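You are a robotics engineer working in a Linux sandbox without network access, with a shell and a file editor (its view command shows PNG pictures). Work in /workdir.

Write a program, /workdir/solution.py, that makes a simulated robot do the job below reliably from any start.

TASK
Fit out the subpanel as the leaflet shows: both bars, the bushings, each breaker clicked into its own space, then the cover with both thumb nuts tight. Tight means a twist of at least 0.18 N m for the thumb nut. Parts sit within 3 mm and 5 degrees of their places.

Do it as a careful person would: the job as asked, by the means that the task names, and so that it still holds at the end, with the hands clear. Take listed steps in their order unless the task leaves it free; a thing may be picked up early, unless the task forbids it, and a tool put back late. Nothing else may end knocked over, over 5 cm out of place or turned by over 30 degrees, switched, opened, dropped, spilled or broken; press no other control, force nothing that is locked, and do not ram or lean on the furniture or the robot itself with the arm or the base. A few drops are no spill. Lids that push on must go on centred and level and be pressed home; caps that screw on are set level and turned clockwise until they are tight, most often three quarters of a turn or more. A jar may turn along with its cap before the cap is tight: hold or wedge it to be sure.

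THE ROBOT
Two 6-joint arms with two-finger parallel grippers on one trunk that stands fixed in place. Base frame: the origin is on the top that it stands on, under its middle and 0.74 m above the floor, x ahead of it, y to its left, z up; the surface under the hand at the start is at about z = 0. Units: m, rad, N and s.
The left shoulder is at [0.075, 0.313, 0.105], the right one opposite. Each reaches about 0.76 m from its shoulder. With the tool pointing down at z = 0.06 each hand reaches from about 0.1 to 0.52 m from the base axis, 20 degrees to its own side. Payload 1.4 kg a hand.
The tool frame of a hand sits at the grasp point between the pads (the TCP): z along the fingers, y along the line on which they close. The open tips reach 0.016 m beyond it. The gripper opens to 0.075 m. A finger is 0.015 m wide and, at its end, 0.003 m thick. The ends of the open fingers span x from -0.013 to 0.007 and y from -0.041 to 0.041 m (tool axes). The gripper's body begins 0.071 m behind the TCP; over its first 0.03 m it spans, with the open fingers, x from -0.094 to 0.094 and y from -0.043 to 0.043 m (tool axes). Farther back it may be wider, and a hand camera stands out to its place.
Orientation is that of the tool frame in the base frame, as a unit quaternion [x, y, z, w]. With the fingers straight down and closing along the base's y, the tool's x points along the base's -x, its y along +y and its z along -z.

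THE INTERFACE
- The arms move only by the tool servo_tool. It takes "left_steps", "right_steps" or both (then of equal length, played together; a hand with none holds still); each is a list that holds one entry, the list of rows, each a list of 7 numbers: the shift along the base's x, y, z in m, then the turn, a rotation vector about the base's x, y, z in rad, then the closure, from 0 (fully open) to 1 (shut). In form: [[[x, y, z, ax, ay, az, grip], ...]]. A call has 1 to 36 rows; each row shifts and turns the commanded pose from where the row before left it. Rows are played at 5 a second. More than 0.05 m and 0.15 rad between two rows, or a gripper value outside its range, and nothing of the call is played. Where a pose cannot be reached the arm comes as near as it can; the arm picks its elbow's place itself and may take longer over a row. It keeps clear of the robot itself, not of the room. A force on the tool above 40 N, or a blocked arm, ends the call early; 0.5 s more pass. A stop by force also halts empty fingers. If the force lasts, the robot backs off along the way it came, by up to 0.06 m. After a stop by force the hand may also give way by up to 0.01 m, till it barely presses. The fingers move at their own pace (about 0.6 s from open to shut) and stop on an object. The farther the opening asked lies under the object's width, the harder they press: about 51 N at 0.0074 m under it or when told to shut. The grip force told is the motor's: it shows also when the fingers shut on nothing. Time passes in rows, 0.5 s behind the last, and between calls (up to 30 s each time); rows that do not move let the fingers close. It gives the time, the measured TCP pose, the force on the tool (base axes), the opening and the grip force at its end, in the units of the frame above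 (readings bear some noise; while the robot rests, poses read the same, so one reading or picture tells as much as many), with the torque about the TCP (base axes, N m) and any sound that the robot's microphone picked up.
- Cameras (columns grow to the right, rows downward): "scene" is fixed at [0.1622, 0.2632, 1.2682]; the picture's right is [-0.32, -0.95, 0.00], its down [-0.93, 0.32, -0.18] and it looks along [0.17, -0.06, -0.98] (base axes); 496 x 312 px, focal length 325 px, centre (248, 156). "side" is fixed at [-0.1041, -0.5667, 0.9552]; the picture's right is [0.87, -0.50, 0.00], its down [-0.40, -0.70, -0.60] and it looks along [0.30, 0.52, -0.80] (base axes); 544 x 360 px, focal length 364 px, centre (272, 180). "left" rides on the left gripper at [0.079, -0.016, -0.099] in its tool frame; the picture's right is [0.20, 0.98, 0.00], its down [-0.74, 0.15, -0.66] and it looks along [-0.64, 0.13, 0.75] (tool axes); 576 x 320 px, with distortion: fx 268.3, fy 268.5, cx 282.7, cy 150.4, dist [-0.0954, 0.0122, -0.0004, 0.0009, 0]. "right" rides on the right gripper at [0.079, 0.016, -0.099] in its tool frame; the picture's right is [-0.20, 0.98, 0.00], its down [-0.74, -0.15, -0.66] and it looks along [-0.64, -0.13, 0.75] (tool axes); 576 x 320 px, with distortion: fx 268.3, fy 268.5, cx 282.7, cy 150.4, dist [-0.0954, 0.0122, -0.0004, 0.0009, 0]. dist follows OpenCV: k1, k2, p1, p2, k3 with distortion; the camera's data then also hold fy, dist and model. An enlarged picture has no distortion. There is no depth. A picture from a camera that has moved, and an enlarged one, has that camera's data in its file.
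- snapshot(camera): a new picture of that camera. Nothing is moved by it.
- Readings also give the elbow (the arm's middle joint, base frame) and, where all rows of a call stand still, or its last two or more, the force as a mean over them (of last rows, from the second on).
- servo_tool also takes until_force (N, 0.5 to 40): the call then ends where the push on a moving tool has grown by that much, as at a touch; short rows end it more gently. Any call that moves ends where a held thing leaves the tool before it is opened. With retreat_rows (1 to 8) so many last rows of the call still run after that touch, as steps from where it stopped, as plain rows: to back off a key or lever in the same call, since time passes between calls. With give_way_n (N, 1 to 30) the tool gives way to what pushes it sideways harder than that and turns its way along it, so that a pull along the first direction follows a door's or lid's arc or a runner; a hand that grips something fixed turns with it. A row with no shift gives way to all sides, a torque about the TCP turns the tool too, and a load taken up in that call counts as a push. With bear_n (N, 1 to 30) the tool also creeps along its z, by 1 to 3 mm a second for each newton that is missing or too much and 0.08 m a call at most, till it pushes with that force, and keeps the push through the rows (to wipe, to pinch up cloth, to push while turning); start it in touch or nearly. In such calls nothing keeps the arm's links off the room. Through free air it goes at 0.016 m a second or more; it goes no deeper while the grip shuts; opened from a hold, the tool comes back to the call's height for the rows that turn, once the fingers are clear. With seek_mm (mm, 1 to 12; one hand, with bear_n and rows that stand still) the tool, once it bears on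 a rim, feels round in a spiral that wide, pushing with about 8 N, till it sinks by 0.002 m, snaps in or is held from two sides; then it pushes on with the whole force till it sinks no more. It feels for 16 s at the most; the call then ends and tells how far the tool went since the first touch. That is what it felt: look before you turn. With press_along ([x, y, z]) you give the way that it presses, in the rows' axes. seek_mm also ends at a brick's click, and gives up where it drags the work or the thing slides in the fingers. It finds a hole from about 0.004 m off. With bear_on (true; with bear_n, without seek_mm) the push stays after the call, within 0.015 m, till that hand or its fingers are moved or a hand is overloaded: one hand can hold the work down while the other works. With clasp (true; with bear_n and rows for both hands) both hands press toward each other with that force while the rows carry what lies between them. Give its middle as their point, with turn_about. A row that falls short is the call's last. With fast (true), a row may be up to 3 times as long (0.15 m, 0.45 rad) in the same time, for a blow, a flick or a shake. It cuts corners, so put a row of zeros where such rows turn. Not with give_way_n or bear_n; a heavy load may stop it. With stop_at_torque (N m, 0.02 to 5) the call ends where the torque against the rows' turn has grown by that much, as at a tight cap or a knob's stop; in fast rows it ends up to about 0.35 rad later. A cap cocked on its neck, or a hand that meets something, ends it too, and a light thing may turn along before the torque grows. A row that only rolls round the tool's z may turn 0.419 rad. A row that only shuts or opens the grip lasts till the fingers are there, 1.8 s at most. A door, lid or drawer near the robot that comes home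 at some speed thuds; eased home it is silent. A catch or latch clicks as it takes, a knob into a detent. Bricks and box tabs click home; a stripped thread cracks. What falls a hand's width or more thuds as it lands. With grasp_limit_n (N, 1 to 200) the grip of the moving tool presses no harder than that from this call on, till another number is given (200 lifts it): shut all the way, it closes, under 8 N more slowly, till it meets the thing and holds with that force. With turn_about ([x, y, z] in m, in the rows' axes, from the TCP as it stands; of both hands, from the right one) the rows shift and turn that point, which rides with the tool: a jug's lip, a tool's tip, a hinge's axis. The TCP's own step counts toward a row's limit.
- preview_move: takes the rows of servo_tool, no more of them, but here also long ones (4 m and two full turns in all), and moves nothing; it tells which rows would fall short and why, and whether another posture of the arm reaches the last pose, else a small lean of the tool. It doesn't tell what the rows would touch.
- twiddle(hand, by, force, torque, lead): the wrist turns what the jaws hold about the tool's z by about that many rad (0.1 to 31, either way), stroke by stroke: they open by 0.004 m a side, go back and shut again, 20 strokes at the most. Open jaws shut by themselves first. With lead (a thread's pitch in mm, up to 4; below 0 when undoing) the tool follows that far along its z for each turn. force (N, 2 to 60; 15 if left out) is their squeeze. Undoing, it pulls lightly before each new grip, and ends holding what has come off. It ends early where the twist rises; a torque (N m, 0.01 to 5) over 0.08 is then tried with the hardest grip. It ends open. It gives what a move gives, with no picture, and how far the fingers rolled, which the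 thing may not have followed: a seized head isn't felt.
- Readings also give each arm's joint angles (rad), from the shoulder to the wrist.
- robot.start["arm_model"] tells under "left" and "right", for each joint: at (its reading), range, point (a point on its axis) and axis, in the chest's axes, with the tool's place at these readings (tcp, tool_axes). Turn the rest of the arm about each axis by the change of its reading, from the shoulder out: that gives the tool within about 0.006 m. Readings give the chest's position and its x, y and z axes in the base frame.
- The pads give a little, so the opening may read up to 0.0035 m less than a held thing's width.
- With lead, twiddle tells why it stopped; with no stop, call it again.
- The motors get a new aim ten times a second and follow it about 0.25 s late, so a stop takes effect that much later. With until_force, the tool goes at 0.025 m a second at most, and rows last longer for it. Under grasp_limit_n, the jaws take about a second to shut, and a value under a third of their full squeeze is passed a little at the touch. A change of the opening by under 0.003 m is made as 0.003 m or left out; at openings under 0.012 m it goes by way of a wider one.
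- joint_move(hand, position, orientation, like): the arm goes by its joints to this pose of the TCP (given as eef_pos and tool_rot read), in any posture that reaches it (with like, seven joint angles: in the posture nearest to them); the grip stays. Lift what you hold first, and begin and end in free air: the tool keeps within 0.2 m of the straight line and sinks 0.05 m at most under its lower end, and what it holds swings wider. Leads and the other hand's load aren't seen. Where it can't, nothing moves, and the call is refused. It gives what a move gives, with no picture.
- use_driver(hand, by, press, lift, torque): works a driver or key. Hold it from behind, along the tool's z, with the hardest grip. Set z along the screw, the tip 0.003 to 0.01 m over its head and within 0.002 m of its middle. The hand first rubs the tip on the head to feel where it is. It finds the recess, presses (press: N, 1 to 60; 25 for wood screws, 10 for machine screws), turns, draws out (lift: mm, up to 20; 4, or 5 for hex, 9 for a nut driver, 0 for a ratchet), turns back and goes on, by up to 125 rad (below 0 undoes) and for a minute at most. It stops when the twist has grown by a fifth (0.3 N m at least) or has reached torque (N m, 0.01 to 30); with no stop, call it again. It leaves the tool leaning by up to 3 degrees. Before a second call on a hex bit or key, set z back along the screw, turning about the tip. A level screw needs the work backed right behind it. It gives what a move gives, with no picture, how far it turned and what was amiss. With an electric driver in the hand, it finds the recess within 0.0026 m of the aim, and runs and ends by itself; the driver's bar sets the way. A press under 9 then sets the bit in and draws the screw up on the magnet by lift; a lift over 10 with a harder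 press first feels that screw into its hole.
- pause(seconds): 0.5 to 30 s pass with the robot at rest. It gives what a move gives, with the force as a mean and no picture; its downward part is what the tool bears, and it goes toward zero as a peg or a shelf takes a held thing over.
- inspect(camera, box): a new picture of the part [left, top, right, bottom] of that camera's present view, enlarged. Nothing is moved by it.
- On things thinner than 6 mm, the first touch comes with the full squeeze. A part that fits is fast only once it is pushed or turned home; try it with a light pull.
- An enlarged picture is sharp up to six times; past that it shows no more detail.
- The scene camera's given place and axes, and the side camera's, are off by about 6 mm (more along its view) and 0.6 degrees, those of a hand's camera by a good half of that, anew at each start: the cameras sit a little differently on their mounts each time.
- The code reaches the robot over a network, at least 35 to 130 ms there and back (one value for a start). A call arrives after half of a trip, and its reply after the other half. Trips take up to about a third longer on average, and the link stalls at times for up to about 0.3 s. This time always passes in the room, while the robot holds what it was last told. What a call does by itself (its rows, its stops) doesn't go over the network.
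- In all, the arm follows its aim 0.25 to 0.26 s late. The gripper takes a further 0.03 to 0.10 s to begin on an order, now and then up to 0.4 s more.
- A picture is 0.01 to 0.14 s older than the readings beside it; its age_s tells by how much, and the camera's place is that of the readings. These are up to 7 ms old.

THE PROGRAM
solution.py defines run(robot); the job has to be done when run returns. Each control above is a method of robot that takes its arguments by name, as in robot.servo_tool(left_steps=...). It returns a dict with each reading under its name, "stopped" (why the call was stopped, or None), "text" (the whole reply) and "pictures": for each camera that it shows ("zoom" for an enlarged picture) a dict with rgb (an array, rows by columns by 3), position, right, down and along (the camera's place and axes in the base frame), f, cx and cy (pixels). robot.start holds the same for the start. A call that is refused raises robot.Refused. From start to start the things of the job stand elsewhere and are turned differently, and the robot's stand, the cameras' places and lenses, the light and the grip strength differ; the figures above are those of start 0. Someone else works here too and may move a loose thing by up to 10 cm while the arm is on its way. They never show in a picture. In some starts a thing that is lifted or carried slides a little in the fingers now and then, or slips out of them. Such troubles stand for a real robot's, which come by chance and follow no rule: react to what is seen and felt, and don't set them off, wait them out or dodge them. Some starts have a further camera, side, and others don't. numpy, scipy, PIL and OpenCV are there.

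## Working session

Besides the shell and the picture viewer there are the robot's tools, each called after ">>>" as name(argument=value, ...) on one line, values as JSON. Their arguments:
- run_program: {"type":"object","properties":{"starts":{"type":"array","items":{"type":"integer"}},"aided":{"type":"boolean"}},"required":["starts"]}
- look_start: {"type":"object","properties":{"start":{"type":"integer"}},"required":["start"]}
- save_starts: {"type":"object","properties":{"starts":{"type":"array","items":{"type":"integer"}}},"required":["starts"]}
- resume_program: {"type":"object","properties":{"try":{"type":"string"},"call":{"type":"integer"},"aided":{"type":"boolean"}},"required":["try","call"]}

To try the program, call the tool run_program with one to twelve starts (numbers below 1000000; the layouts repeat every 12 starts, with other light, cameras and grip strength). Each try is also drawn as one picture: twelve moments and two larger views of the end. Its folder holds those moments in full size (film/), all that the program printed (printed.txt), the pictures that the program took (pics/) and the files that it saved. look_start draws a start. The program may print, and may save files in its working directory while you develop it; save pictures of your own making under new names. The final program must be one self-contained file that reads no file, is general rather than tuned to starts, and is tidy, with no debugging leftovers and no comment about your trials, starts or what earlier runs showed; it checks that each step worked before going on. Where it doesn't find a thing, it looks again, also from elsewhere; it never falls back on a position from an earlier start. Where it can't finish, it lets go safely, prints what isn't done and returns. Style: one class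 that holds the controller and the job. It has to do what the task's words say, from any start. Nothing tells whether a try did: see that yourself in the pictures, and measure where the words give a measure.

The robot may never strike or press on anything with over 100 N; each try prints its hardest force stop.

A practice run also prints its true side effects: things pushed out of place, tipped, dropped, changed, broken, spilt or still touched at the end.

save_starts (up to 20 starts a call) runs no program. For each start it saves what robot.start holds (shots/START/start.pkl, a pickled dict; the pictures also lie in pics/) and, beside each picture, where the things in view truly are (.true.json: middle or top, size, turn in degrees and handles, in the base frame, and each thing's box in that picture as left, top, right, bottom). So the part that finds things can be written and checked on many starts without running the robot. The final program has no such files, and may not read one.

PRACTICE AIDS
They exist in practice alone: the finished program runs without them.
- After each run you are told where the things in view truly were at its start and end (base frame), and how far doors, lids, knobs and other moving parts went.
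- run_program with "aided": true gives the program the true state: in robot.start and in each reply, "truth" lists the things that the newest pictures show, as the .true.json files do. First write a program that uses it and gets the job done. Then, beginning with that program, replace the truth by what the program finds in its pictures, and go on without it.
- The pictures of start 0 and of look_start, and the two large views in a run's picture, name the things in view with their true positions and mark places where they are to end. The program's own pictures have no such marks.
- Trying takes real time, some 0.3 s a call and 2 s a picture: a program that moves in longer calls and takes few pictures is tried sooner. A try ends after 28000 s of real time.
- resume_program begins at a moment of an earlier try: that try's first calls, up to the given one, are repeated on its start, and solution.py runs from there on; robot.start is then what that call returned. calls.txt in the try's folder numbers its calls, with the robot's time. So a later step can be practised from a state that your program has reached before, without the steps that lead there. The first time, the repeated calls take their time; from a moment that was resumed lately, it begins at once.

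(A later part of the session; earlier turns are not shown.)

```bash
cd /workdir; cat src/d_find.py src/e_body.py
```

```text
# ---------------------------------------------------------------- finding things on the table

# Logarithms of brightness, red / green and blue / green against the wood: mean, then spread.
TONES = [("wood", (0.0, 0.0, 0.0), (0.05, 0.015, 0.033)), ("wood", (-0.15, 0.02, -0.04), (0.13, 0.022, 0.045)),
         ("dark", (-0.70, -0.02, 0.08), (0.20, 0.04, 0.07)), ("grey", (-0.06, -0.05, 0.10), (0.17, 0.025, 0.04)),
         ("white", (0.17, -0.04, 0.08), (0.10, 0.03, 0.05)), ("red", (-0.70, 0.70, 0.0), (0.25, 0.20, 0.10)),
         ("orange", (-0.25, 0.32, -0.50), (0.20, 0.08, 0.16)), ("yellow", (0.0, 0.03, -0.72), (0.22, 0.06, 0.20)),
         ("blue", (-0.35, -0.32, 0.46), (0.22, 0.12, 0.14)), ("brass", (-0.32, 0.15, -0.50), (0.22, 0.05, 0.15)),
         ("brown", (-0.22, 0.11, -0.21), (0.20, 0.035, 0.06))]
ALIKE = [("grey", "white"), ("yellow", "brass")]


def bare_wood(v, tone):
    """The tone that the bare table has across a picture."""
    small = tone[2::4, 2::4]
    uv = np.stack(np.meshgrid(np.arange(small.shape[1]), np.arange(small.shape[0])), -1) * 4.0 + 2
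    place = on_level(v, uv, 0.0)
    table = (v.blind[2::4, 2::4] == 0) & (np.abs(place[..., 0] - 0.3) < 0.36) & (np.abs(place[..., 1]) < 0.95)
    if table.sum() < 100:
        table[:] = True
    warmth = small[..., 1] - small[..., 2]
    light = table & (small[..., 0] > np.percentile(small[table][:, 0], 80) - 0.4)
    near = light & (warmth >= np.percentile(warmth[light], 50))
    wood = np.zeros_like(small) + np.median(small[near], 0)
    span = float(np.sqrt(table.sum()))
    for blur, width in ((span / 4, 2.0), (span / 7, 1.5), (span / 12, 1.2), (span / 20, 1.0)):
        off = (small - wood) / width
        near = (v.blind[2::4, 2::4] == 0) & (np.abs(off) < [0.15, 0.04, 0.08]).all(-1) & (off[..., 2] - off[..., 1] < 0.06 / width)
        near = near.astype(np.float32) * np.where(table, 1, 0.3).astype(np.float32)
        wood += (cv2.GaussianBlur((small - wood) * near[..., None], (0, 0), blur)
                 / (cv2.GaussianBlur(near, (0, 0), blur)[..., None] + 0.05))
    return cv2.resize(wood, tone.shape[1::-1])


def read_colours(v):
    """For each colour and pixel, how strongly the pixel speaks for it (1) or against it (-1)."""
    logs = np.log(cv2.GaussianBlur(v.rgb.astype(np.float32), (0, 0), 0.8) + 4)
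    tone = np.dstack([logs[..., 1], logs[..., 0] - logs[..., 1], logs[..., 2] - logs[..., 1]])
    tone -= bare_wood(v, tone)
    like = np.zeros((len(COLOURS),) + tone.shape[:2], np.float32)
    for colour, mean, width in TONES:
        far = sum(((tone[..., k] - mean[k]) / width[k]) ** 2 for k in range(3))
        like[COLOURS.index(colour)] += (1 + far / 8) ** -5.5 / np.prod(width) ** 0.5
    like /= like.sum(0) + 1e-9
    for pair in ALIKE:
        both = [COLOURS.index(c) for c in pair]
        like[both] = like[both].sum(0)
    like[COLOURS.index("any")] = 1 - like[0]
    v.odds = (like - like[0]) * (v.blind == 0)
    v.odds[0] = -v.odds[COLOURS.index("any")]
    change = (cv2.Sobel(v.grey, cv2.CV_32F, 1, 0) ** 2 + cv2.Sobel(v.grey, cv2.CV_32F, 0, 1) ** 2).sum(2) / 64
    v.sharp = change / (change + 100)


def blot(v, bodies, grow=0):
    """Take convex bodies out of a picture."""
    mask = np.zeros_like(v.blind)
    for body in bodies:
        paint(mask, v, body)
    mask = cv2.dilate(mask, np.ones((2 * grow + 1,) * 2, np.uint8))
    v.blind |= mask
    for maps in [v.odds] * (v.odds is not None) + list(v.strokes.values()):
        maps[:, mask > 0] = 0


def solids_of(thing):
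    return [apply(thing.T, solid) for solid in thing.kind.shape.solids]


def facing_spots(v, s, T, most=150):
    """Places, colours and shares of the points on a shape's near faces."""
    rays = apply(inv(T), v.T[:3, 3]) - s.spot
    area = s.area * (rays * s.facing).sum(1) / norm(rays, axis=1)
    i = np.flatnonzero(area > 0.05 * s.area)
    i = i[np.argsort((i * 0.618034) % 1)[:most]]
    return apply(T, s.spot[i]), s.tint[i], area[i] / area[i].sum()


def around(v, k, T):
    """Points on the table just outside a thing's outline."""
    outline = cv2.convexHull(pixels(v, apply(T, k.shape.corners)).astype(np.float32))[:, 0]
    outline = np.vstack([outline, outline[:1]])
    length = np.r_[0, np.cumsum(norm(np.diff(outline, axis=0), axis=1))]
    at = np.linspace(0, length[-1], 40, endpoint=False)
    points = on_level(v, np.c_[np.interp(at, length, outline[:, 0]), np.interp(at, length, outline[:, 1])], 0.0)
    along = np.roll(points, -1, 0) - np.roll(points, 1, 0)
    out = np.cross(along, UP) / (norm(along, axis=1)[:, None] + 1e-9)
    return points + out * np.sign(((points - points.mean(0)) * out).sum()) * (3 * MM + 0.06 * k.size)


def colour_scores(v, k, T, shifts):
    points, tint, share = facing_spots(v, k.shape, T)
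    return (lookup(v.odds, tint, pixels(v, points + shifts[:, None])) @ share
            + 0.4 * lookup(v.odds, 0, pixels(v, around(v, k, T) + shifts[:, None])).mean(1))


def judge(v, k, T, others=()):
    """How well a thing explains the picture, by colour and edges, and how much of it shows."""
    s, eye = k.shape, apply(inv(T), v.T[:3, 3])
    area = s.area * ((eye - s.spot) * s.facing).sum(1) / norm(eye - s.spot, axis=1)
    front = np.flatnonzero(area > 0)
    front = front[~hidden(s.hulls, eye, s.spot[front])]
    i = in_sight(v, s, T, s.spot, area > 0, others)
    found = NS(kind=k, T=T, shown=area[i].sum() / max(area[front].sum(), 1e-9), colour=0.0, cap=0.0, edges=0.0, score=0.0)
    if len(i) >= 8:
        odds = lookup(v.odds, s.tint[i], pixels(v, apply(T, s.spot[i])))
        cap = s.tint[i] == COLOURS.index(k.cap or ("dark" if k.name in ("nut", "neutral bar") else k.key))
        found.colour = float(odds @ area[i] / area[i].sum())
        found.cap = float(odds[cap].mean()) if cap.any() else 0.0
        found.edges = fit(v, s, T, spread(*[0.2] * 6), (2,), others).match
        bare = lookup(v.odds, 0, pixels(v, around(v, k, T))).mean()
        found.score = 0.5 * found.colour + 0.2 * found.cap + 0.2 * bare + 1.5 * found.edges + 0.2 * min(found.shown, 0.7)
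    return found


def toggle_vote(v, s, T, others=()):
    """Between 1 and -1: whether a picture shows a breaker's dark toggle where it should be, or on the opposite side."""
    light, levels = np.log(v.rgb.max(2) + 10.0)[None], []
    parts = [[hull for hull, solid in zip(s.hulls, s.solids) if round(solid[:, 2].max() / MM) == top] for top in (46, 60, 69)]
    for place, opposite in ((T, T @ rz(180)), (T @ rz(180), T)):
        facing = ((apply(inv(place), v.T[:3, 3]) - s.spot) * s.facing).sum(1) > 0
        points = apply(place, s.spot[in_sight(v, s, place, s.spot, facing & (s.spot[:, 2] > 61 * MM), others)])
        eye, beyond = apply(inv(opposite), v.T[:3, 3]), apply(inv(opposite), 2 * points - v.T[:3, 3])
        body, cap, toggle = (hidden(hulls, eye, beyond) for hulls in parts)
        points = points[~toggle & (cap | ~body)]
        if len(points) < 3:
            return 0.0
        levels.append(np.median(lookup(light, 0, pixels(v, points))))
    contrast = levels[1] - levels[0]
    return float(np.sign(contrast) * np.clip(abs(contrast) / 0.4 - 0.6, 0, 1) * min(1, v.f / norm(v.T[:3, 3] - T[:3, 3]) / 2500))


def level_spread(k):
    """How far a thing on the table may be from a first guess; the cover can lie aslant on its stand."""
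    return spread(*{"cover": (8, 8, 6, 2.5, 2.5, 8), "leaflet": (8, 8, 3, 0.5, 1, 4)}.get(k.name, (6, 6, 0.5, 0.3, 0.3, 8)))


def polish(v, k, T, reach, swing):
    """The best fit within some mm and degrees of a pose on the table."""
    s, shifts = k.shape, grid(reach, reach / 4)
    blur = max(1.5, round(reach / 10 * MM * v.f / norm(v.T[:3, 3] - T[:3, 3])))
    trials = [about(apply(T, s.centre), np.r_[0, 0, 0, 0, 0, rad(a)]) @ T for a in np.linspace(-swing, swing, 5)]
    scores = np.array([0.5 * colour_scores(v, k, t, shifts) + edge_scores(v, s, t, shifts, blur=blur) * blur / 1.5 for t in trials])
    a, b = np.unravel_index(scores.argmax(), scores.shape)
    return judge(v, k, fit(v, s, shifted(trials[a], shifts[b]), level_spread(k), (2 * blur + 2, blur + 2, 2)).T)


def search_at(v, k, seed, rests):
    """The best ways for a thing to lie where its main colour shows at a pixel."""
    s, tries = k.shape, []
    reach = max(0.4 * k.size, norm(s.centre - s.corners, axis=1).max() - k.size / 2) / MM
    shifts, step = grid(reach, reach / (5 if reach < 25 else 8)), 10 if k.size < 0.1 else 6
    for r in rests:
        for yaw in k.yaws(r, step):
            T = rz(yaw) @ k.rests[r]
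            T = shifted(T, on_level(v, seed, 0.0) * [1, 1, 0])
            points, tint, share = facing_spots(v, s, T)
            share = share * ((tint == COLOURS.index(k.key)) + 1e-6)
            middle = share @ points / share.sum()
            T = shifted(T, on_level(v, seed, middle[2]) - middle)
            scores = colour_scores(v, k, T, shifts)
            if k.key == "grey":
                scores += 2 * edge_scores(v, s, T, shifts)
            tries.append((scores.max(), shifted(T, shifts[scores.argmax()])))
    tries.sort(key=lambda t: -t[0])
    picked = []
    for score, T in tries:
        if score > max(0.2, 0.75 * tries[0][0]) and len(picked) < 5 and all(distance(T, o)[1] > 2.2 * step for o in picked):
            picked.append(T)
    return [polish(v, k, T, max(reach / 5, 3), step * 0.7) for T in picked]


def seeds(v, k):
    """Pixels within the arms' reach where a thing's main colour and edges are densest, the best first."""
    size = k.size * v.f / norm(v.T[:3, 3] - on_level(v, np.array(v.blind.shape[::-1]) / 2, 0.0))
    shrink = max(1, int(size / 8))
    colour, sharp = (cv2.GaussianBlur(cv2.resize(m, None, fx=1 / shrink, fy=1 / shrink, interpolation=cv2.INTER_AREA),
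                                      (0, 0), size / shrink / 3.5)
                     for m in (v.odds[COLOURS.index(k.key)].clip(0, 1), v.sharp * (v.blind == 0)))
    pale = k.key in ("grey", "white")
    dense = (colour + 0.1) * sharp if pale else colour
    rows, columns = np.nonzero((dense >= cv2.dilate(dense, np.ones((5, 5), np.uint8))) & (dense > (0.015 if pale else 0.15)))
    uv = ((np.c_[columns, rows] + 0.5) * shrink - 0.5)[np.argsort(-dense[rows, columns])]
    x, y, _ = on_level(v, uv, 0.0).T
    return uv[(x > -0.13) & (np.hypot(x - 0.06, np.abs(y) - 0.3) < 0.7 + k.size)], size


PLAUSIBLE, CERTAIN = 1.35, 1.85


def plausible(found, cap=0.0):
    return found.score > PLAUSIBLE and found.shown > 0.35 and (found.kind.cap is None or found.cap > cap)


def find(v, kinds, most, every_rest, refuted):
    """Up to so many things of these kinds, which share their main colour. Each is taken out of the picture.

    Refuted are pairs of a kind and a point where a closer look has shown that it is not.
    """
    def credible(f):
        return plausible(f) and all(k is not f.kind or norm(point - apply(f.T, k.shape.centre)) > 0.012 for k, point in refuted)
    things, doubtful, tried = [], [], []
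    while len(things) < most:
        points, size = seeds(v, kinds[0])
        fresh = [p for p in points if all(norm(p - old) > size / 4 for old in tried)]
        if fresh and len(tried) < 2 * most + 8:
            tried.append(fresh[0])
            (x, y), r = fresh[0].astype(int), int(size) + 1
            for k in kinds:
                window = v.odds[COLOURS.index(k.cap or "any"), max(0, y - r):y + r, max(0, x - r):x + r]
                if (window > 0.5).sum() > 0.02 * size ** 2:
                    doubtful += search_at(v, k, fresh[0], range(len(k.rests)) if every_rest else k.usual)
            if not any(f.score > CERTAIN and credible(f) for f in doubtful):
                continue
        doubtful = sorted(filter(credible, doubtful), key=lambda f: -f.score)
        if not doubtful:
            break
        things.append(doubtful.pop(0))
        blot(v, solids_of(things[-1]), 12 if kinds[0].name == "leaflet" else 2)
        doubtful = [judge(v, f.kind, f.T) for f in doubtful]
    return things


def track(v, k, T, doubt, others=()):
    """The best fit of a thing that is expected at T, give or take a covariance."""
    s, rng, starts = k.shape, np.random.default_rng(0), [T]
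    i = seen_edges(v, s, T, others)
    if len(i) < 12:
        return fit(v, s, T, doubt, (2,), others)
    i = i[::max(1, len(i) // 120)]
    centre, root = apply(T, s.centre), np.linalg.cholesky(doubt)
    uv, n = edge_normals(v, s, T, i)
    layer = np.round(np.arctan2(n[:, 1], n[:, 0]) * 8 / np.pi).astype(int) % 8
    rates = pixel_rates(v, apply(T, s.edge[i]), centre) @ root
    wander = np.sqrt((rates ** 2).sum((1, 2)).mean())
    if wander > 1.2:
        points, tint, share = facing_spots(v, s, T, 80)
        spots, spot_rates = pixels(v, points), pixel_rates(v, points, centre) @ root
        draws, width = 1.5 * rng.normal(size=(int(min(150 * wander, 3000)), 6)), 1.5
        for blur in [b for b in (6, 3) if b < wander / 2] + [1.5, 1.5]:
            scores = lookup(strokes(v, blur), layer, uv + np.moveaxis(rates @ draws.T, -1, 0)).mean(1) * blur / 1.5
            if v.odds is not None:
                scores += 0.3 * lookup(v.odds, tint, spots + np.moveaxis(spot_rates @ draws.T, -1, 0)) @ share
            best = draws[np.argsort(0.001 * (draws ** 2).sum(1) - scores)[:20]]
            width *= 0.45
            draws = np.vstack([best, np.repeat(best, 25, 0) + width * rng.normal(size=(500, 6))])
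        picked = [np.zeros(6)]
        for draw in best:
            if len(picked) < 3 and all(np.sqrt(((rates @ (draw - old)) ** 2).sum(1).mean()) > 2.5 for old in picked):
                picked.append(draw)
        starts = [about(centre, root @ draw) @ T for draw in picked]
    fits = [fit(v, s, start, 4 * doubt, (5, 3, 2) if wander > 1.2 else (3, 2), others, T) for start in starts]
    for f in fits:
        off = apart(s, f.T, T)
        f.surprise = off @ np.linalg.solve(doubt, off)
    return max(fits, key=lambda f: f.match - 0.002 * f.surprise)


# ---------------------------------------------------------------- the robot's body

def tube(a, b, radius):
    """Points whose hull is a capsule."""
    ball = np.array([(x, y, z) for x in (-1, 0, 1) for y in (-1, 0, 1) for z in (-1, 0, 1) if x or y or z], float)
    ball *= radius / norm(ball, axis=1)[:, None]
    return np.vstack([a + ball, b + ball])


# One finger, level by level: z, x from, x to, thickness (mm).
FINGER = [(16, -7, 5, 3), (8, -13, 7, 5), (0, -20, 7, 8), (-22, -42, 8, 15), (-37, -62, 9, 23), (-50, -94, 10, 30),
          (-64, -94, 10, 30)]
PALM = [block(-94, 10, -48, 48, -88, -62), block(-94, -10, -34, 34, -140, -88)]


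def finger(side, gap, first=0, last=None):
    """Corners (m, tool frame) of some levels of a finger."""
    return np.array([(x, side * (gap / MM / 2 + y), z) for z, x0, x1, thick in FINGER[first:last]
                     for x in (x0, x1) for y in (0, thick)]) * MM


def lens_side(hand):
    return 1 if hand == "right" else -1


def hand_bodies(hand, gap):
    camera = np.array([0.084, 0.016 * lens_side(hand), -0.107])
    return ([finger(s, gap, i, i + 2) for s in (-1, 1) for i in range(len(FINGER) - 1)] + PALM
            + [tube(camera, camera, 0.024), tube(camera, np.array([-0.01, 0, -0.12]), 0.012)])


def arm_bodies(base, q, hand, gap):
    """Convex bodies of an arm, as points in the base frame."""
    frames = links(base, q)
    at = [T[:3, 3] for T in frames]
    crook = apply(frames[2], np.array([-0.055, 0, 0.045]))
    return ([tube(at[0], at[0] + 0.1 * UP, 0.045), tube(at[1], at[2], 0.045), tube(at[2], crook, 0.052),
             tube(crook, at[3], 0.045), tube(at[3], at[4], 0.052), tube(at[4], apply(frames[5], 0.05 * UP), 0.045)]
            + [apply(frames[6], body) for body in hand_bodies(hand, gap)])


def along_edges(solid, spacing):
    """Points on the edges of a prism."""
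    k = len(solid) // 2
    pairs = [(a + i, a + (i + 1) % k) for a in (0, k) for i in range(k)] + [(i, k + i) for i in range(k)]
    points = np.vstack([np.linspace(solid[a], solid[b], int(norm(solid[a] - solid[b]) / spacing) + 2) for a, b in pairs])
    return np.unique(points.round(5), axis=0)


def finger_points(gap, spacing):
    rails = [finger(side, gap).reshape(-1, 4, 3) for side in (-1, 1)]
    rails = [r[:, k] for r in rails for k in range(4)] + [r[2:, 1::2].mean(1) for r in rails]
    return np.vstack([np.linspace(a, b, int(norm(a - b) / spacing) + 1, endpoint=False)
                      for rail in rails for a, b in zip(rail, rail[1:])])


def hand_outline(hand):
    """Points (tool frame) on the shut hand, how each moves as the hand opens, and the room (m) that each needs."""
    camera = np.array([0.084, 0.016 * lens_side(hand), -0.107])
    balls = [(camera, 0.022), (camera * [0.6, 0.6, 1], 0.012), (np.array([-0.044, 0, -0.125]), 0.034)]
    fingers = finger_points(1e-6, 0.011)
    points = np.vstack([fingers, along_edges(PALM[0], 0.016)] + [tube(c, c, r)[:26:2] for c, r in balls])
    opens = np.sign(points) * [0, 0.5, 0] * (np.arange(len(points)) < len(fingers))[:, None]
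    return points, opens, 0.0005 + 0.04 * norm(points - [0, 0, 0.014], axis=1)


OUTLINES = {hand: hand_outline(hand) for hand in HANDS}


def hand_points(hand, gaps):
    points, opens, needs = OUTLINES[hand]
    return points + np.asarray(gaps)[..., None, None] * opens, needs


def capsules(frames):
    """An arm from its foot to its hand, as ends and radii."""
    at, sideways = [T[..., :3, 3] for T in frames], 0.015 * frames[0][..., :3, 1]
    crook = at[2] + frames[2][..., :3, :3] @ [-0.055, 0, 0.045]
    return [(at[0], at[0] + 0.05 * UP, 0.045), (at[1] - sideways, at[1] + sideways, 0.05), (at[1], at[2], 0.032),
            (at[2], crook, 0.05), (crook, at[3], 0.042), (at[3], at[4], 0.045),
            (at[4], at[5] + 0.05 * frames[5][..., :3, 2], 0.042)]


def from_capsules(points, bodies):
    """Distances of points (..., n, 3) from the nearest of some capsules."""
    out = np.inf
    for a, b, radius in bodies:
        a, b = a[..., None, :], b[..., None, :]
        t = (((points - a) * (b - a)).sum(-1) / ((b - a) ** 2).sum(-1)).clip(0, 1)
        out = np.minimum(out, norm(points - a - t[..., None] * (b - a), axis=-1) - radius)
    return out


def from_solids(solids, hulls, points, most):
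    """Distances of points (n, 3) from the nearest of some convex solids, up to a most for each."""
    out = np.zeros(len(points)) + most
    for solid, hull in zip(solids, hulls):
        i = np.flatnonzero(points[:, 2] < solid[:, 2].max() + out)
        away = norm(np.maximum(np.maximum(solid.min(0) - points[i], points[i] - solid.max(0)), 0), axis=1)
        i, away = i[away < out[i]], away[away < out[i]]
        out[i] = np.minimum(out[i], np.maximum(away, (points[i] @ hull[:, :3].T + hull[:, 3]).max(1)))
    return out


def clearance(obstacles, points, needs, most):
    """For sets of points (sets, n, 3), the least room that is left to shapes at their places."""
    flat, need = points.reshape(-1, 3), np.tile(needs, len(points))
    out = np.full(len(flat), most)
    for s, T, extra in obstacles:
        corners, reach = apply(T, s.corners), out + need + extra
        low, high = corners.min(0), corners.max(0)
        i = np.flatnonzero(flat[:, 2] < high[2] + reach)
        i = i[(np.maximum(low[:2] - flat[i, :2], flat[i, :2] - high[:2]) < reach[i, None]).all(1)]
        if len(i):
            out[i] = from_solids(s.solids, s.hulls, apply(inv(T), flat[i]), reach[i]) - need[i] - extra
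    return out.reshape(points.shape[:2]).min(1)


FOOT = shape([(block(-38, 38, -102, 102, 0, 8), "dark")], step=50, patch=50)
POLE = [(np.array([-0.02, 0, 0]), np.array([-0.02, 0, 0.03]), 0.064), (np.array([-0.02, 0, 0]), np.array([-0.2, 0, 0.6]), 0.04)]
TRUNK = [tube(*capsule) for capsule in POLE]


# ---------------------------------------------------------------- ways to hold things

OPEN, SPARE = 0.075, 10 * MM


def grasps_of(s, axis, width, aim, depth, limits, rolls, towards=2, cost=0.0, steepest=-1):
    """Grasps (tool poses in a thing's frame) that close along one of its axes, rolled about that axis.

    Unrolled, the fingers come down the axis named by towards. Their tips lie some depth beyond the aim and
    within the limits (mm). Grasps rolled no more than steepest also serve to fit the thing into its place.
    """
    closing, found = np.eye(3)[axis], []
    tip, opened = np.array([(-7, 0, 16), (5, 0, 16)]) * MM, finger_points(width * MM + SPARE, 2 * MM)
    for roll in rolls:
        for y in (closing, -closing):
            z = rot(closing * rad(roll)) @ -np.eye(3)[towards]
            G = pose(np.zeros(3), np.c_[np.cross(y, z), y, z])
            G = shifted(G, np.array(aim) * MM - apply(G, np.array([-2.5, 0, 16 - depth]) * MM))
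            low, high = np.array(limits[0]) * MM - apply(G, tip).min(0), np.array(limits[1]) * MM - apply(G, tip).max(0)
            G = shifted(G, np.where(low > high, (low + high) / 2, np.clip(0, low, high)))
            for lift in np.arange(0, 4, 0.5):
                if from_solids(s.solids, s.hulls, apply(mm(z=lift) @ G, opened), 0.01).min() > 3.2 * MM:
                    found.append(NS(G=mm(z=lift) @ G, width=width * MM, opening=width * MM + SPARE, axis=axis, odd=False,
                                    cost=cost + 0.08 * lift, fitting=(roll / 50) ** 2 if abs(roll) <= steepest else np.inf))
                    break
    return found


def ways_to_hold(k):
    s, upright, around = k.shape, range(-60, 61, 10), range(-180, 180, 20)
    half = s.corners[:, 1].max() / MM
    if k.family == "breaker":
        sides = [roll for roll in range(-180, 180, 15) if abs(abs(roll) - 90) <= 45]
        return (grasps_of(s, 0, 40, (0, 0, 55), 6, [(0, 3.5 - half, 49.5), (0, half - 3.5, 70)], range(-120, 121, 6), steepest=18)
                + grasps_of(s, 1, 2 * half, (0, 0, 36), 4, [(-34, 0, 3), (34, 0, 44)], range(-120, 121, 20), cost=0.1)
                + [g for x in (-29, 29) for g in grasps_of(s, 2, 46, (x, 0, 23), 6, [(-36, 3.5 - half, 23), (36, half - 3.5, 23)],
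                                                          sides, towards=0, cost=0.5)])
    if k.family == "bar":
        return (grasps_of(s, 1, 14, (0, 0, 7.5), 5, [(-40, 0, 3), (40, 0, 12)], [*upright, 180], steepest=30)
                + grasps_of(s, 2, 15, (0, 0, 7.5), 4, [(-40, -4, 7.5), (40, 4, 7.5)], around, towards=1, cost=0.3))
    if k.family == "bushing":
        return (grasps_of(s, 1, 16, (0, 0, 13), 7, [(-13, 0, 4), (13, 0, 22)], sorted({*upright, *around}), steepest=40)
                + grasps_of(s, 0, 32, (0, 0, 20), 4, [(0, -5, 14), (0, 5, 23)], range(-180, 180, 5), cost=0.3, steepest=50))
    if k.family == "nut":
        one = grasps_of(s, 1, 25.4, (0, 0, 8), 4, [(-9, 0, 4), (9, 0, 11)], [*upright, 180], steepest=0)
        for g in one:
            g.G[:2, 3] *= np.isinf(g.fitting)
        return [NS(**{**vars(g), "G": rz(yaw) @ g.G}) for yaw in range(0, 180, 30) for g in one]
    return grasps_of(s, 0, 8, (-14, 0, 13), 8, [(-14, -25, 5.5), (-14, 25, 20)], upright, steepest=30)


def grips_of(k):
    """The blocks of a thing that fingers can close on: axis, and least and greatest x, y and z (mm)."""
    half = k.shape.corners[:, 1].max() / MM
    return {"breaker": [(0, (-20, -half, 46), (20, half, 60)), (1, (-37, -half, 0), (37, half, 46)),
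                        (2, (20, -half, 0), (37, half, 46)), (2, (-37, -half, 0), (-20, half, 46)),
                        (2, (-20, -half, 0), (2, half, 60))],
            "bar": [(axis, (-45, -7, 0), (45, 7, 15)) for axis in (1, 2)],
            "bushing": [(axis, (-16, -8, 0), (16, 8, 26)) for axis in range(3)],
            "nut": [(1, (-6, -12.7, 3), (6, 12.7, 15)), (2, (-9, -9, 0), (9, 9, 15))],
            "cover": [(0, (-18, -30, 2), (-10, 30, 22))]}[k.family]


def odd_grasps(k, place, reachable):
    """Grasps that are tilted or skewed to a thing's faces, for one that lies awkwardly."""
    rng, found, count = np.random.default_rng(0), [], 12000
    pad = np.array([(x, 0, z) for z in np.arange(15, -12, -2) for x in np.arange(4, -7 - 0.75 * (16 - z), -2)]) * MM
    for axis, low, high in grips_of(k):
        low, high, normal = np.array(low) * MM, np.array(high) * MM, place[:3, axis]
        if abs(normal[2]) > 0.5:
            continue
        width, thin = high[axis] - low[axis], high[axis] - low[axis] < 0.017
        lean, azimuth = rad(60) * np.sqrt(rng.random(count)), rng.uniform(0, 2 * np.pi, count)
        z = np.c_[np.sin(lean) * np.cos(azimuth), np.sin(lean) * np.sin(azimuth), -np.cos(lean)]
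        spin = turn(2, rng.uniform(0, 2 * np.pi, count) * (k.family == "nut" and axis == 1))
        skew = rng.normal(0, rad(25 if thin else 8), count)
        y = (turn(2, skew) @ place @ spin)[:, :3, axis] * rng.choice([-1, 1], (count, 1))
        y = np.cross(z, np.cross(UP, y))
        y /= norm(y, axis=1)[:, None]
        G = np.tile(np.eye(4), (count, 1, 1))
        G[:, :3, :3] = np.swapaxes((place @ spin)[:, :3, :3], 1, 2) @ np.stack([np.cross(y, z), y, z], -1)
        aim = np.where(np.arange(3) == axis, (low + high) / 2, rng.uniform(low, high, (count, 3)))
        G[:, :3, 3] = aim - G[:, :3, :3] @ [-0.001, 0, 0.016]
        tilt, square = np.abs(np.arcsin(y[:, 2])), np.abs(G[:, axis, 1])
        opening = np.minimum(width / square + 0.02 * np.abs(np.tan(skew)) + 0.015 * np.tan(tilt) + SPARE - 2 * MM, OPEN)
        i = np.flatnonzero((tilt < rad(28)) & (square > 0.68) & (apply(place, aim)[:, 2] < 0.04))
        i = i[reachable(place @ spin[i] @ G[i])][:1200]
        areas = []
        for side in (-1, 1):
            points = apply(G[i], pad) + side * G[i, None, :3, 1] * (width / 2 / square[i])[:, None, None]
            areas.append(4 * np.delete((points > low) & (points < high), axis, -1).all(-1).sum(1))
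        i, area = i[np.min(areas, 0) > 50], np.min(areas, 0)[np.min(areas, 0) > 50]
        fingers = finger_points(1e-6, 3 * MM)
        fingers = fingers[fingers[:, 2] > -0.04]
        fingers = apply(spin[i] @ G[i], fingers + np.sign(fingers) * [0, 0.5, 0] * opening[i, None, None])
        free = (clearance([(k.shape, np.eye(4), 0)], fingers, np.zeros(fingers.shape[1]), 0.01) > 2.2 * MM) \
            & (apply(place, fingers)[..., 2].min(1) > 2 * MM)
        cost = 1 + (tilt[i] / rad(20)) ** 2 + (skew[i] / rad(35 if thin else 15)) ** 2 + 60 / area \
            + 10 * norm(aim[i] - k.shape.centre, axis=1)
        found += [NS(G=spin[j] @ G[j], width=width, opening=opening[j], axis=axis, odd=True, cost=c, fitting=np.inf)
                  for j, c in zip(i[free], cost[free])]
    return found


for each in KINDS.values():
    each.grasps = ways_to_hold(each) if each.name not in ("box", "leaflet", "carton") else []
    skin = np.vstack([each.shape.edge, each.shape.spot])
    each.skin = np.vstack([each.shape.corners[::1 + len(each.shape.corners) // 50], skin[::1 + len(skin) // 110]])
```

```bash
cd /workdir; cat src/f_sense.py
```

```text
# ---------------------------------------------------------------- the controller and the job

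BREAKERS = ["orange", "yellow", "white", "blue", "yellow", "yellow", "white"]
STOCK = {"box": 1, "leaflet": 1, "cover": 1, "carton": 1, **{c + " breaker": BREAKERS.count(c) for c in BREAKERS},
         "bushing": 3, "ground bar": 1, "neutral bar": 1, "nut": 2}
SEARCHES = [["box"], ["leaflet"], ["cover"], ["carton"], [name for name in STOCK if "breaker" in name],
            ["bushing"], ["ground bar"], ["neutral bar"], ["nut"]]
BYSTANDERS = {"leaflet": 15 * MM, "carton": 8 * MM}
HOVER, CELL = 0.045, 0.004
TABLE_CORNER, TABLE_CELLS = np.array([-0.15, -1.05]), (240, 525)


class Fitter:
    """Holds what is known of the arms, the cameras and the things in one Kalman filter, and does the job.

    A step that goes wrong raises RuntimeError; the job then looks round and tries it anew.
    """

    def __init__(self, robot):
        start = robot.start
        self.robot, self.things, self.box, self.banned, self.refuted = robot, [], None, [], []
        self.busy = self.snapped = self.news = False
        self.x, self.P = np.zeros(0), np.zeros((0, 0))
        self.slats, self.to_slats = np.zeros(TABLE_CELLS, np.uint8), np.ones(TABLE_CELLS)
        self.arms = [NS(name=hand, plate=pose(np.add(start["chest position"], start["arm_model"][hand]["point"][0]) * [1, 1, 0]),
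                        slot=self.allot(ARM_GUESS, ARM_DOUBT), q=None, held=None, opening=OPEN, astray=False) for hand in HANDS]
        for a in self.arms:
            self.anchor(a)
        self.scene = NS(name="scene", slot=self.allot(np.zeros(6), spread(5, 5, 10, 0.6, 0.6, 0.6)))
        self.read(start)
        for source in [self.scene, *self.arms]:
            v = view(start["pictures"][source.name])
            source.size, source.f, source.c = np.array(v.blind.shape[::-1]), v.f, v.c
            source.lens = v.T if source is self.scene else inv(source.read) @ v.T

    # ------------------------------------------------------------ what is known

    def allot(self, mean, doubt):
        slot = slice(len(self.x), len(self.x) + len(mean))
        self.x, self.P = np.r_[self.x, mean], np.pad(self.P, (0, len(mean)))
        self.P[slot, slot] = doubt
        return slot

    def fade(self, slot, keep, doubt):
        """Keep only a share of what is known of some numbers, and add doubt."""
        self.x[slot] *= keep
        self.P[slot] *= keep
        self.P[:, slot] *= keep
        self.P[slot, slot] += doubt

    def learn(self, H, off, doubt):
        """Take in a measurement that is off by so much from what was expected, give or take a covariance."""
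        gain = self.P @ H.T @ inv(doubt)
        self.x += gain @ off
        self.P -= gain @ H @ self.P
        self.P = (self.P + self.P.T) / 2
        for t in self.things:
            t.T = about(apply(t.T, t.kind.shape.centre), self.x[t.slot]) @ t.T
            self.x[t.slot] = 0
        for a in self.arms:
            a.base = a.plate @ twist(self.x[a.slot][BASE])

    def anchor(self, a):
        """Take in that the readings are right to some millimetres over the table in front of an arm."""
        for ahead in (0.19, 0.39):
            read, H = a.plate @ pose([ahead, 0, 0.03]) @ DOWN, np.zeros((3, len(self.x)))
            q = inverse(a.plate, read)[0]
            H[:, a.slot] = rates(lambda learnt: true_tool(a.plate, q, learnt)[:3, 3], self.x[a.slot])
            self.learn(H, (read - true_tool(a.plate, q, self.x[a.slot]))[:3, 3], H @ self.P @ H.T + (4 * MM) ** 2 * np.eye(3))

    def read(self, reply):
        self.reply = reply
        self.snapped |= "snap" in reply.get("text", "").partition("heard:")[2].split("\n")[0]
        for a in self.arms:
            self.note_pose(a, pose(reply[a.name + "_eef_pos"], Rotation.from_quat(reply[a.name + "_tool_rot"]).as_matrix()))
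            a.gap, a.force = reply[a.name + "_finger_gap"], np.array(reply[a.name + "_wrist_force"])

    def note_pose(self, a, read):
        q = inverse(a.plate, read)[0]
        keep = 1 if a.q is None else np.exp(-norm(q - a.q) / 0.8)
        self.fade(slice(a.slot.start + LOCAL.start, a.slot.start + LOCAL.stop), keep, (1 - keep ** 2) * LOCAL_SPREAD)
        a.read, a.q = read, q

    def posture(self, a):
        """The angles at which the joints truly stand."""
        return a.q + bend(a.plate, a.q, self.x[a.slot])

    def tool(self, a):
        return true_tool(a.plate, a.q, self.x[a.slot])

    def eye(self, source, learnt=None):
        learnt = self.x[source.slot] if learnt is None else learnt
        if source is self.scene:
            return source.lens @ twist(learnt)
        return true_tool(source.plate, source.q, learnt) @ source.lens @ twist(learnt[MOUNT])

    def frame(self, parent):
        """A thing's pose is kept in the frame of what bears it: the table (None), the box or an arm."""
        return np.eye(4) if parent is None else self.box.T if parent is self.box else self.tool(parent)

    def place_of(self, thing):
        return self.frame(thing.parent) @ thing.T

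    def hand_over(self, thing, parent, place, doubt):
        """Note that something else bears a thing now; the doubt is in that one's axes."""
        thing.parent, thing.T = parent, inv(self.frame(parent)) @ place
        self.fade(thing.slot, 0, doubt)
        for a in self.arms:
            a.held = thing if parent is a else None if a.held is thing else a.held
            self.x[a.slot][LOAD] = MASS.get(a.held.kind.family, 0.02) if a.held else 0

    def loosen(self, thing, doubt):
        """Allow for a held thing having shifted and turned about the fingers' pads."""
        L = lever(apply(thing.T, thing.kind.shape.centre) - [0, 0, 0.01])
        self.fade(thing.slot, 1, L @ doubt @ L.T)

    def loose(self):
        return [t for t in self.things if t.parent is None and t is not self.box]

    # ------------------------------------------------------------ looking

    def shot(self, source, box):
        return self.robot.inspect(camera=source.name, box=[float(b) for b in box])["pictures"]["zoom"]

    def picture(self, source, around=None):
        """A picture with the robot masked out. A hand's camera can zoom in round some points."""
        if source is self.scene:
            tiles = [[self.shot(source, np.r_[source.size * (i, j), source.size * (i + 1, j + 1)] / 3)
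                      for i in range(3)] for j in range(3)]
            v = view({**tiles[0][0], "rgb": np.vstack([np.hstack([tile["rgb"] for tile in row]) for row in tiles])})
        else:
            low, size = np.zeros(2), source.size
            if around is not None:
                uv = pixels(NS(T=self.eye(source), f=source.f, c=source.c), around).clip(0, size)
                finest = source.f / norm(around.mean(0) - self.eye(source)[:3, 3]) / 3300
                size = size * ((np.ptp(uv, axis=0) + 24) / size).max().clip(min(finest, 1), 1)
                low = ((uv.min(0) + uv.max(0) - size) / 2).clip(0, source.size - size)
            v = view(self.shot(source, np.r_[low, low + size]))
            self.note_pose(source, v.T @ inv(source.lens))
        v.source, v.T = source, self.eye(source)
        v.rates = rates(lambda learnt: untwist(self.eye(source, learnt) @ inv(v.T)), self.x[source.slot])
        bodies = TRUNK + [apply(a.plate, FOOT.corners) for a in self.arms]
        for a in self.arms:
            parts = arm_bodies(a.base, self.posture(a), a.name, a.gap)
            bodies += parts[:3] if a is source else parts
        blot(v, bodies)
        if source is not self.scene:
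            blot(v, [apply(self.tool(source), body) for body in hand_bodies(source.name, source.gap)[:-2]], int(v.f / 90))
        return v

    def covering(self, v, thing):
        """The shapes and places of the things that may hide part of one in a picture."""
        def outline(t):
            uv = pixels(v, apply(self.place_of(t), t.kind.shape.corners))
            return uv.min(0), uv.max(0)
        low, high = outline(thing)
        return [(t.kind.shape, self.place_of(t)) for t in self.things if t is not thing and not t.lost
                and (outline(t)[0] < high).all() and (outline(t)[1] > low).all()]

    def sensitivity(self, v, thing):
        """How a thing's pose, as a picture shows it, depends on all that the filter holds."""
        centre, H = apply(self.place_of(thing), thing.kind.shape.centre), np.zeros((6, len(self.x)))
        H[:, v.source.slot] = -lever(centre) @ v.rates
        if thing.parent is v.source:
            H[:, v.source.slot][:, np.r_[:MOUNT.start, LOAD]] = 0
        elif thing.parent is not None and thing.parent is self.box:
            H[:, self.box.slot] = lever(centre - apply(self.box.T, self.box.kind.shape.centre))
        H[:, thing.slot] = np.kron(np.eye(2), self.frame(thing.parent)[:3, :3])
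        return H

    def observe(self, v, thing):
        """Find a thing near where it is expected and learn from it. True if it is there, None if it is out of sight."""
        k, place, H, others = thing.kind, self.place_of(thing), self.sensitivity(v, thing), self.covering(v, thing)
        doubt = H @ self.P @ H.T + spread(*[0.2] * 6)
        found = track(v, k, place, doubt, others)
        found.seen = None if found.count < 25 else found.match > 0.3
        if v.odds is not None and thing.parent is None and thing is not self.box:
            found.verdict = verdict = judge(v, k, found.T, others)
            found.seen = True if plausible(verdict, -0.4) else False if verdict.shown > 0.6 else None
            if found.seen and verdict.score < CERTAIN and verdict.shown > 0.6:
                found.seen = judge(v, k, polish(v, k, found.T, 12, 12).T, others).score < verdict.score + 0.25
        if found.seen and k.cap and thing.parent is not self.box:
            thing.votes = min(thing.votes + toggle_vote(v, k.shape, found.T, others), 1.2)
            if thing.votes < 0:
                thing.T, thing.votes, self.news = thing.T @ rz(180), 1 - thing.votes, True
                return self.observe(v, thing)
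        if found.seen:
            noise = inv(found.info + inv(spread(*[300] * 6)))
            off = (np.eye(6) + noise @ inv(4 * doubt)) @ apart(k.shape, found.T, place)
            noise = noise * (1 + found.count / 150) + spread(*[0.15] * 6)
            found.surprise = off @ np.linalg.solve(doubt + noise, off)
            self.learn(H, off, (doubt + noise) * max(1, found.surprise / 20))
            v.T = self.eye(v.source)
        return found

    def check(self, v, first=()):
        """Go over the things that a picture should show well. Those that it doesn't show count as lost."""
        read_colours(v)
        for thing in [self.box] * (self.box is not None) + list(first) + [t for t in self.loose() if t not in first]:
            centre = apply(thing.T, thing.kind.shape.centre)
            large = v.f * thing.kind.size / norm(centre - v.T[:3, 3]) > (12 if v.source is self.scene else 20)
            if large and thing.kind.name not in BYSTANDERS and apply(inv(v.T), centre)[2] > 0.03:
                seen = self.observe(v, thing).seen
                if seen is not None and thing is not self.box:
                    self.news |= thing.lost == seen
                    thing.lost, close = not seen, v.source is not self.scene
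                    thing.confirmed |= seen and close
                    if close and not thing.confirmed:
                        self.refuted.append((thing.kind, centre))

    def missing(self, name):
        return STOCK[name] - sum(t.kind.name == name and not t.lost for t in self.things)

    def search(self, v):
        """Look in a checked picture for the things that are missing."""
        rest = NS(**{**vars(v), "blind": v.blind.copy(), "odds": v.odds.copy(), "strokes": {}})
        for thing in self.things:
            if not thing.lost:
                blot(rest, [apply(self.place_of(thing), solid) for solid in thing.kind.shape.solids],
                     12 if thing.kind.name == "leaflet" else 2)
        for names in SEARCHES:
            names = [name for name in names if self.missing(name) and (v.source is self.scene or name not in BYSTANDERS)]
            rest.T = v.T
            refuted = self.refuted if v.source is self.scene else ()
            for found in find(rest, [KINDS[n] for n in names], sum(map(self.missing, names)), self.busy, refuted) if names else ():
                if self.missing(found.kind.name):
                    self.adopt(v, found)
        if v.source is self.scene:
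            self.map_slats(rest)

    def adopt(self, v, found):
        """Take note of a thing that was found on the table."""
        k = found.kind
        lost = sorted((t for t in self.things if t.lost and t.kind is k), key=lambda t: distance(t.T, found.T)[0])
        self.things = [t for t in self.things if t not in lost[:1]]
        if k.name == "cover":
            place, doubt = found.T, spread(15, 15, 6, 2.5, 2.5, 5)
        else:
            place, doubt = settled(k, found.T), spread(15, 15, 0.1, 0.1, 0.1, 8)
        thing = NS(slot=self.allot(np.zeros(6), doubt), kind=k, T=place, parent=None, lost=False, votes=0.0,
                   confirmed=v.source is not self.scene)
        self.things, self.news = self.things + [thing], True
        self.refuted = [(other, point) for other, point in self.refuted if norm(point - place[:3, 3]) > 0.06 or not thing.confirmed]
        if k.name == "box":
            self.box = thing
        if k.name not in BYSTANDERS:
            self.observe(v, thing)

    def map_slats(self, v):
        """Note where the cover's wooden stand lies, or may lie hidden under it."""
        for cover in [t for t in self.loose() if t.kind.name == "cover" and not t.lost and not self.slats.any()]:
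            cells = np.stack(np.meshgrid(*map(np.arange, TABLE_CELLS), indexing="ij"), -1) * CELL + TABLE_CORNER
            points = np.dstack([cells, np.full(TABLE_CELLS, 0.008)])
            local = np.abs(apply(inv(cover.T), points))
            brown = lookup(v.odds, COLOURS.index("brown"), pixels(v, points)) > 0.3
            brown = cv2.morphologyEx(brown.astype(np.uint8), cv2.MORPH_OPEN, np.ones((2, 2), np.uint8))
            self.slats = (brown & (norm(local, axis=2) < 0.35) | (local[..., :2] < (0.097, 0.147)).all(-1)).astype(np.uint8)
            self.to_slats = cv2.distanceTransform(1 - self.slats, cv2.DIST_L2, 5) * CELL
```

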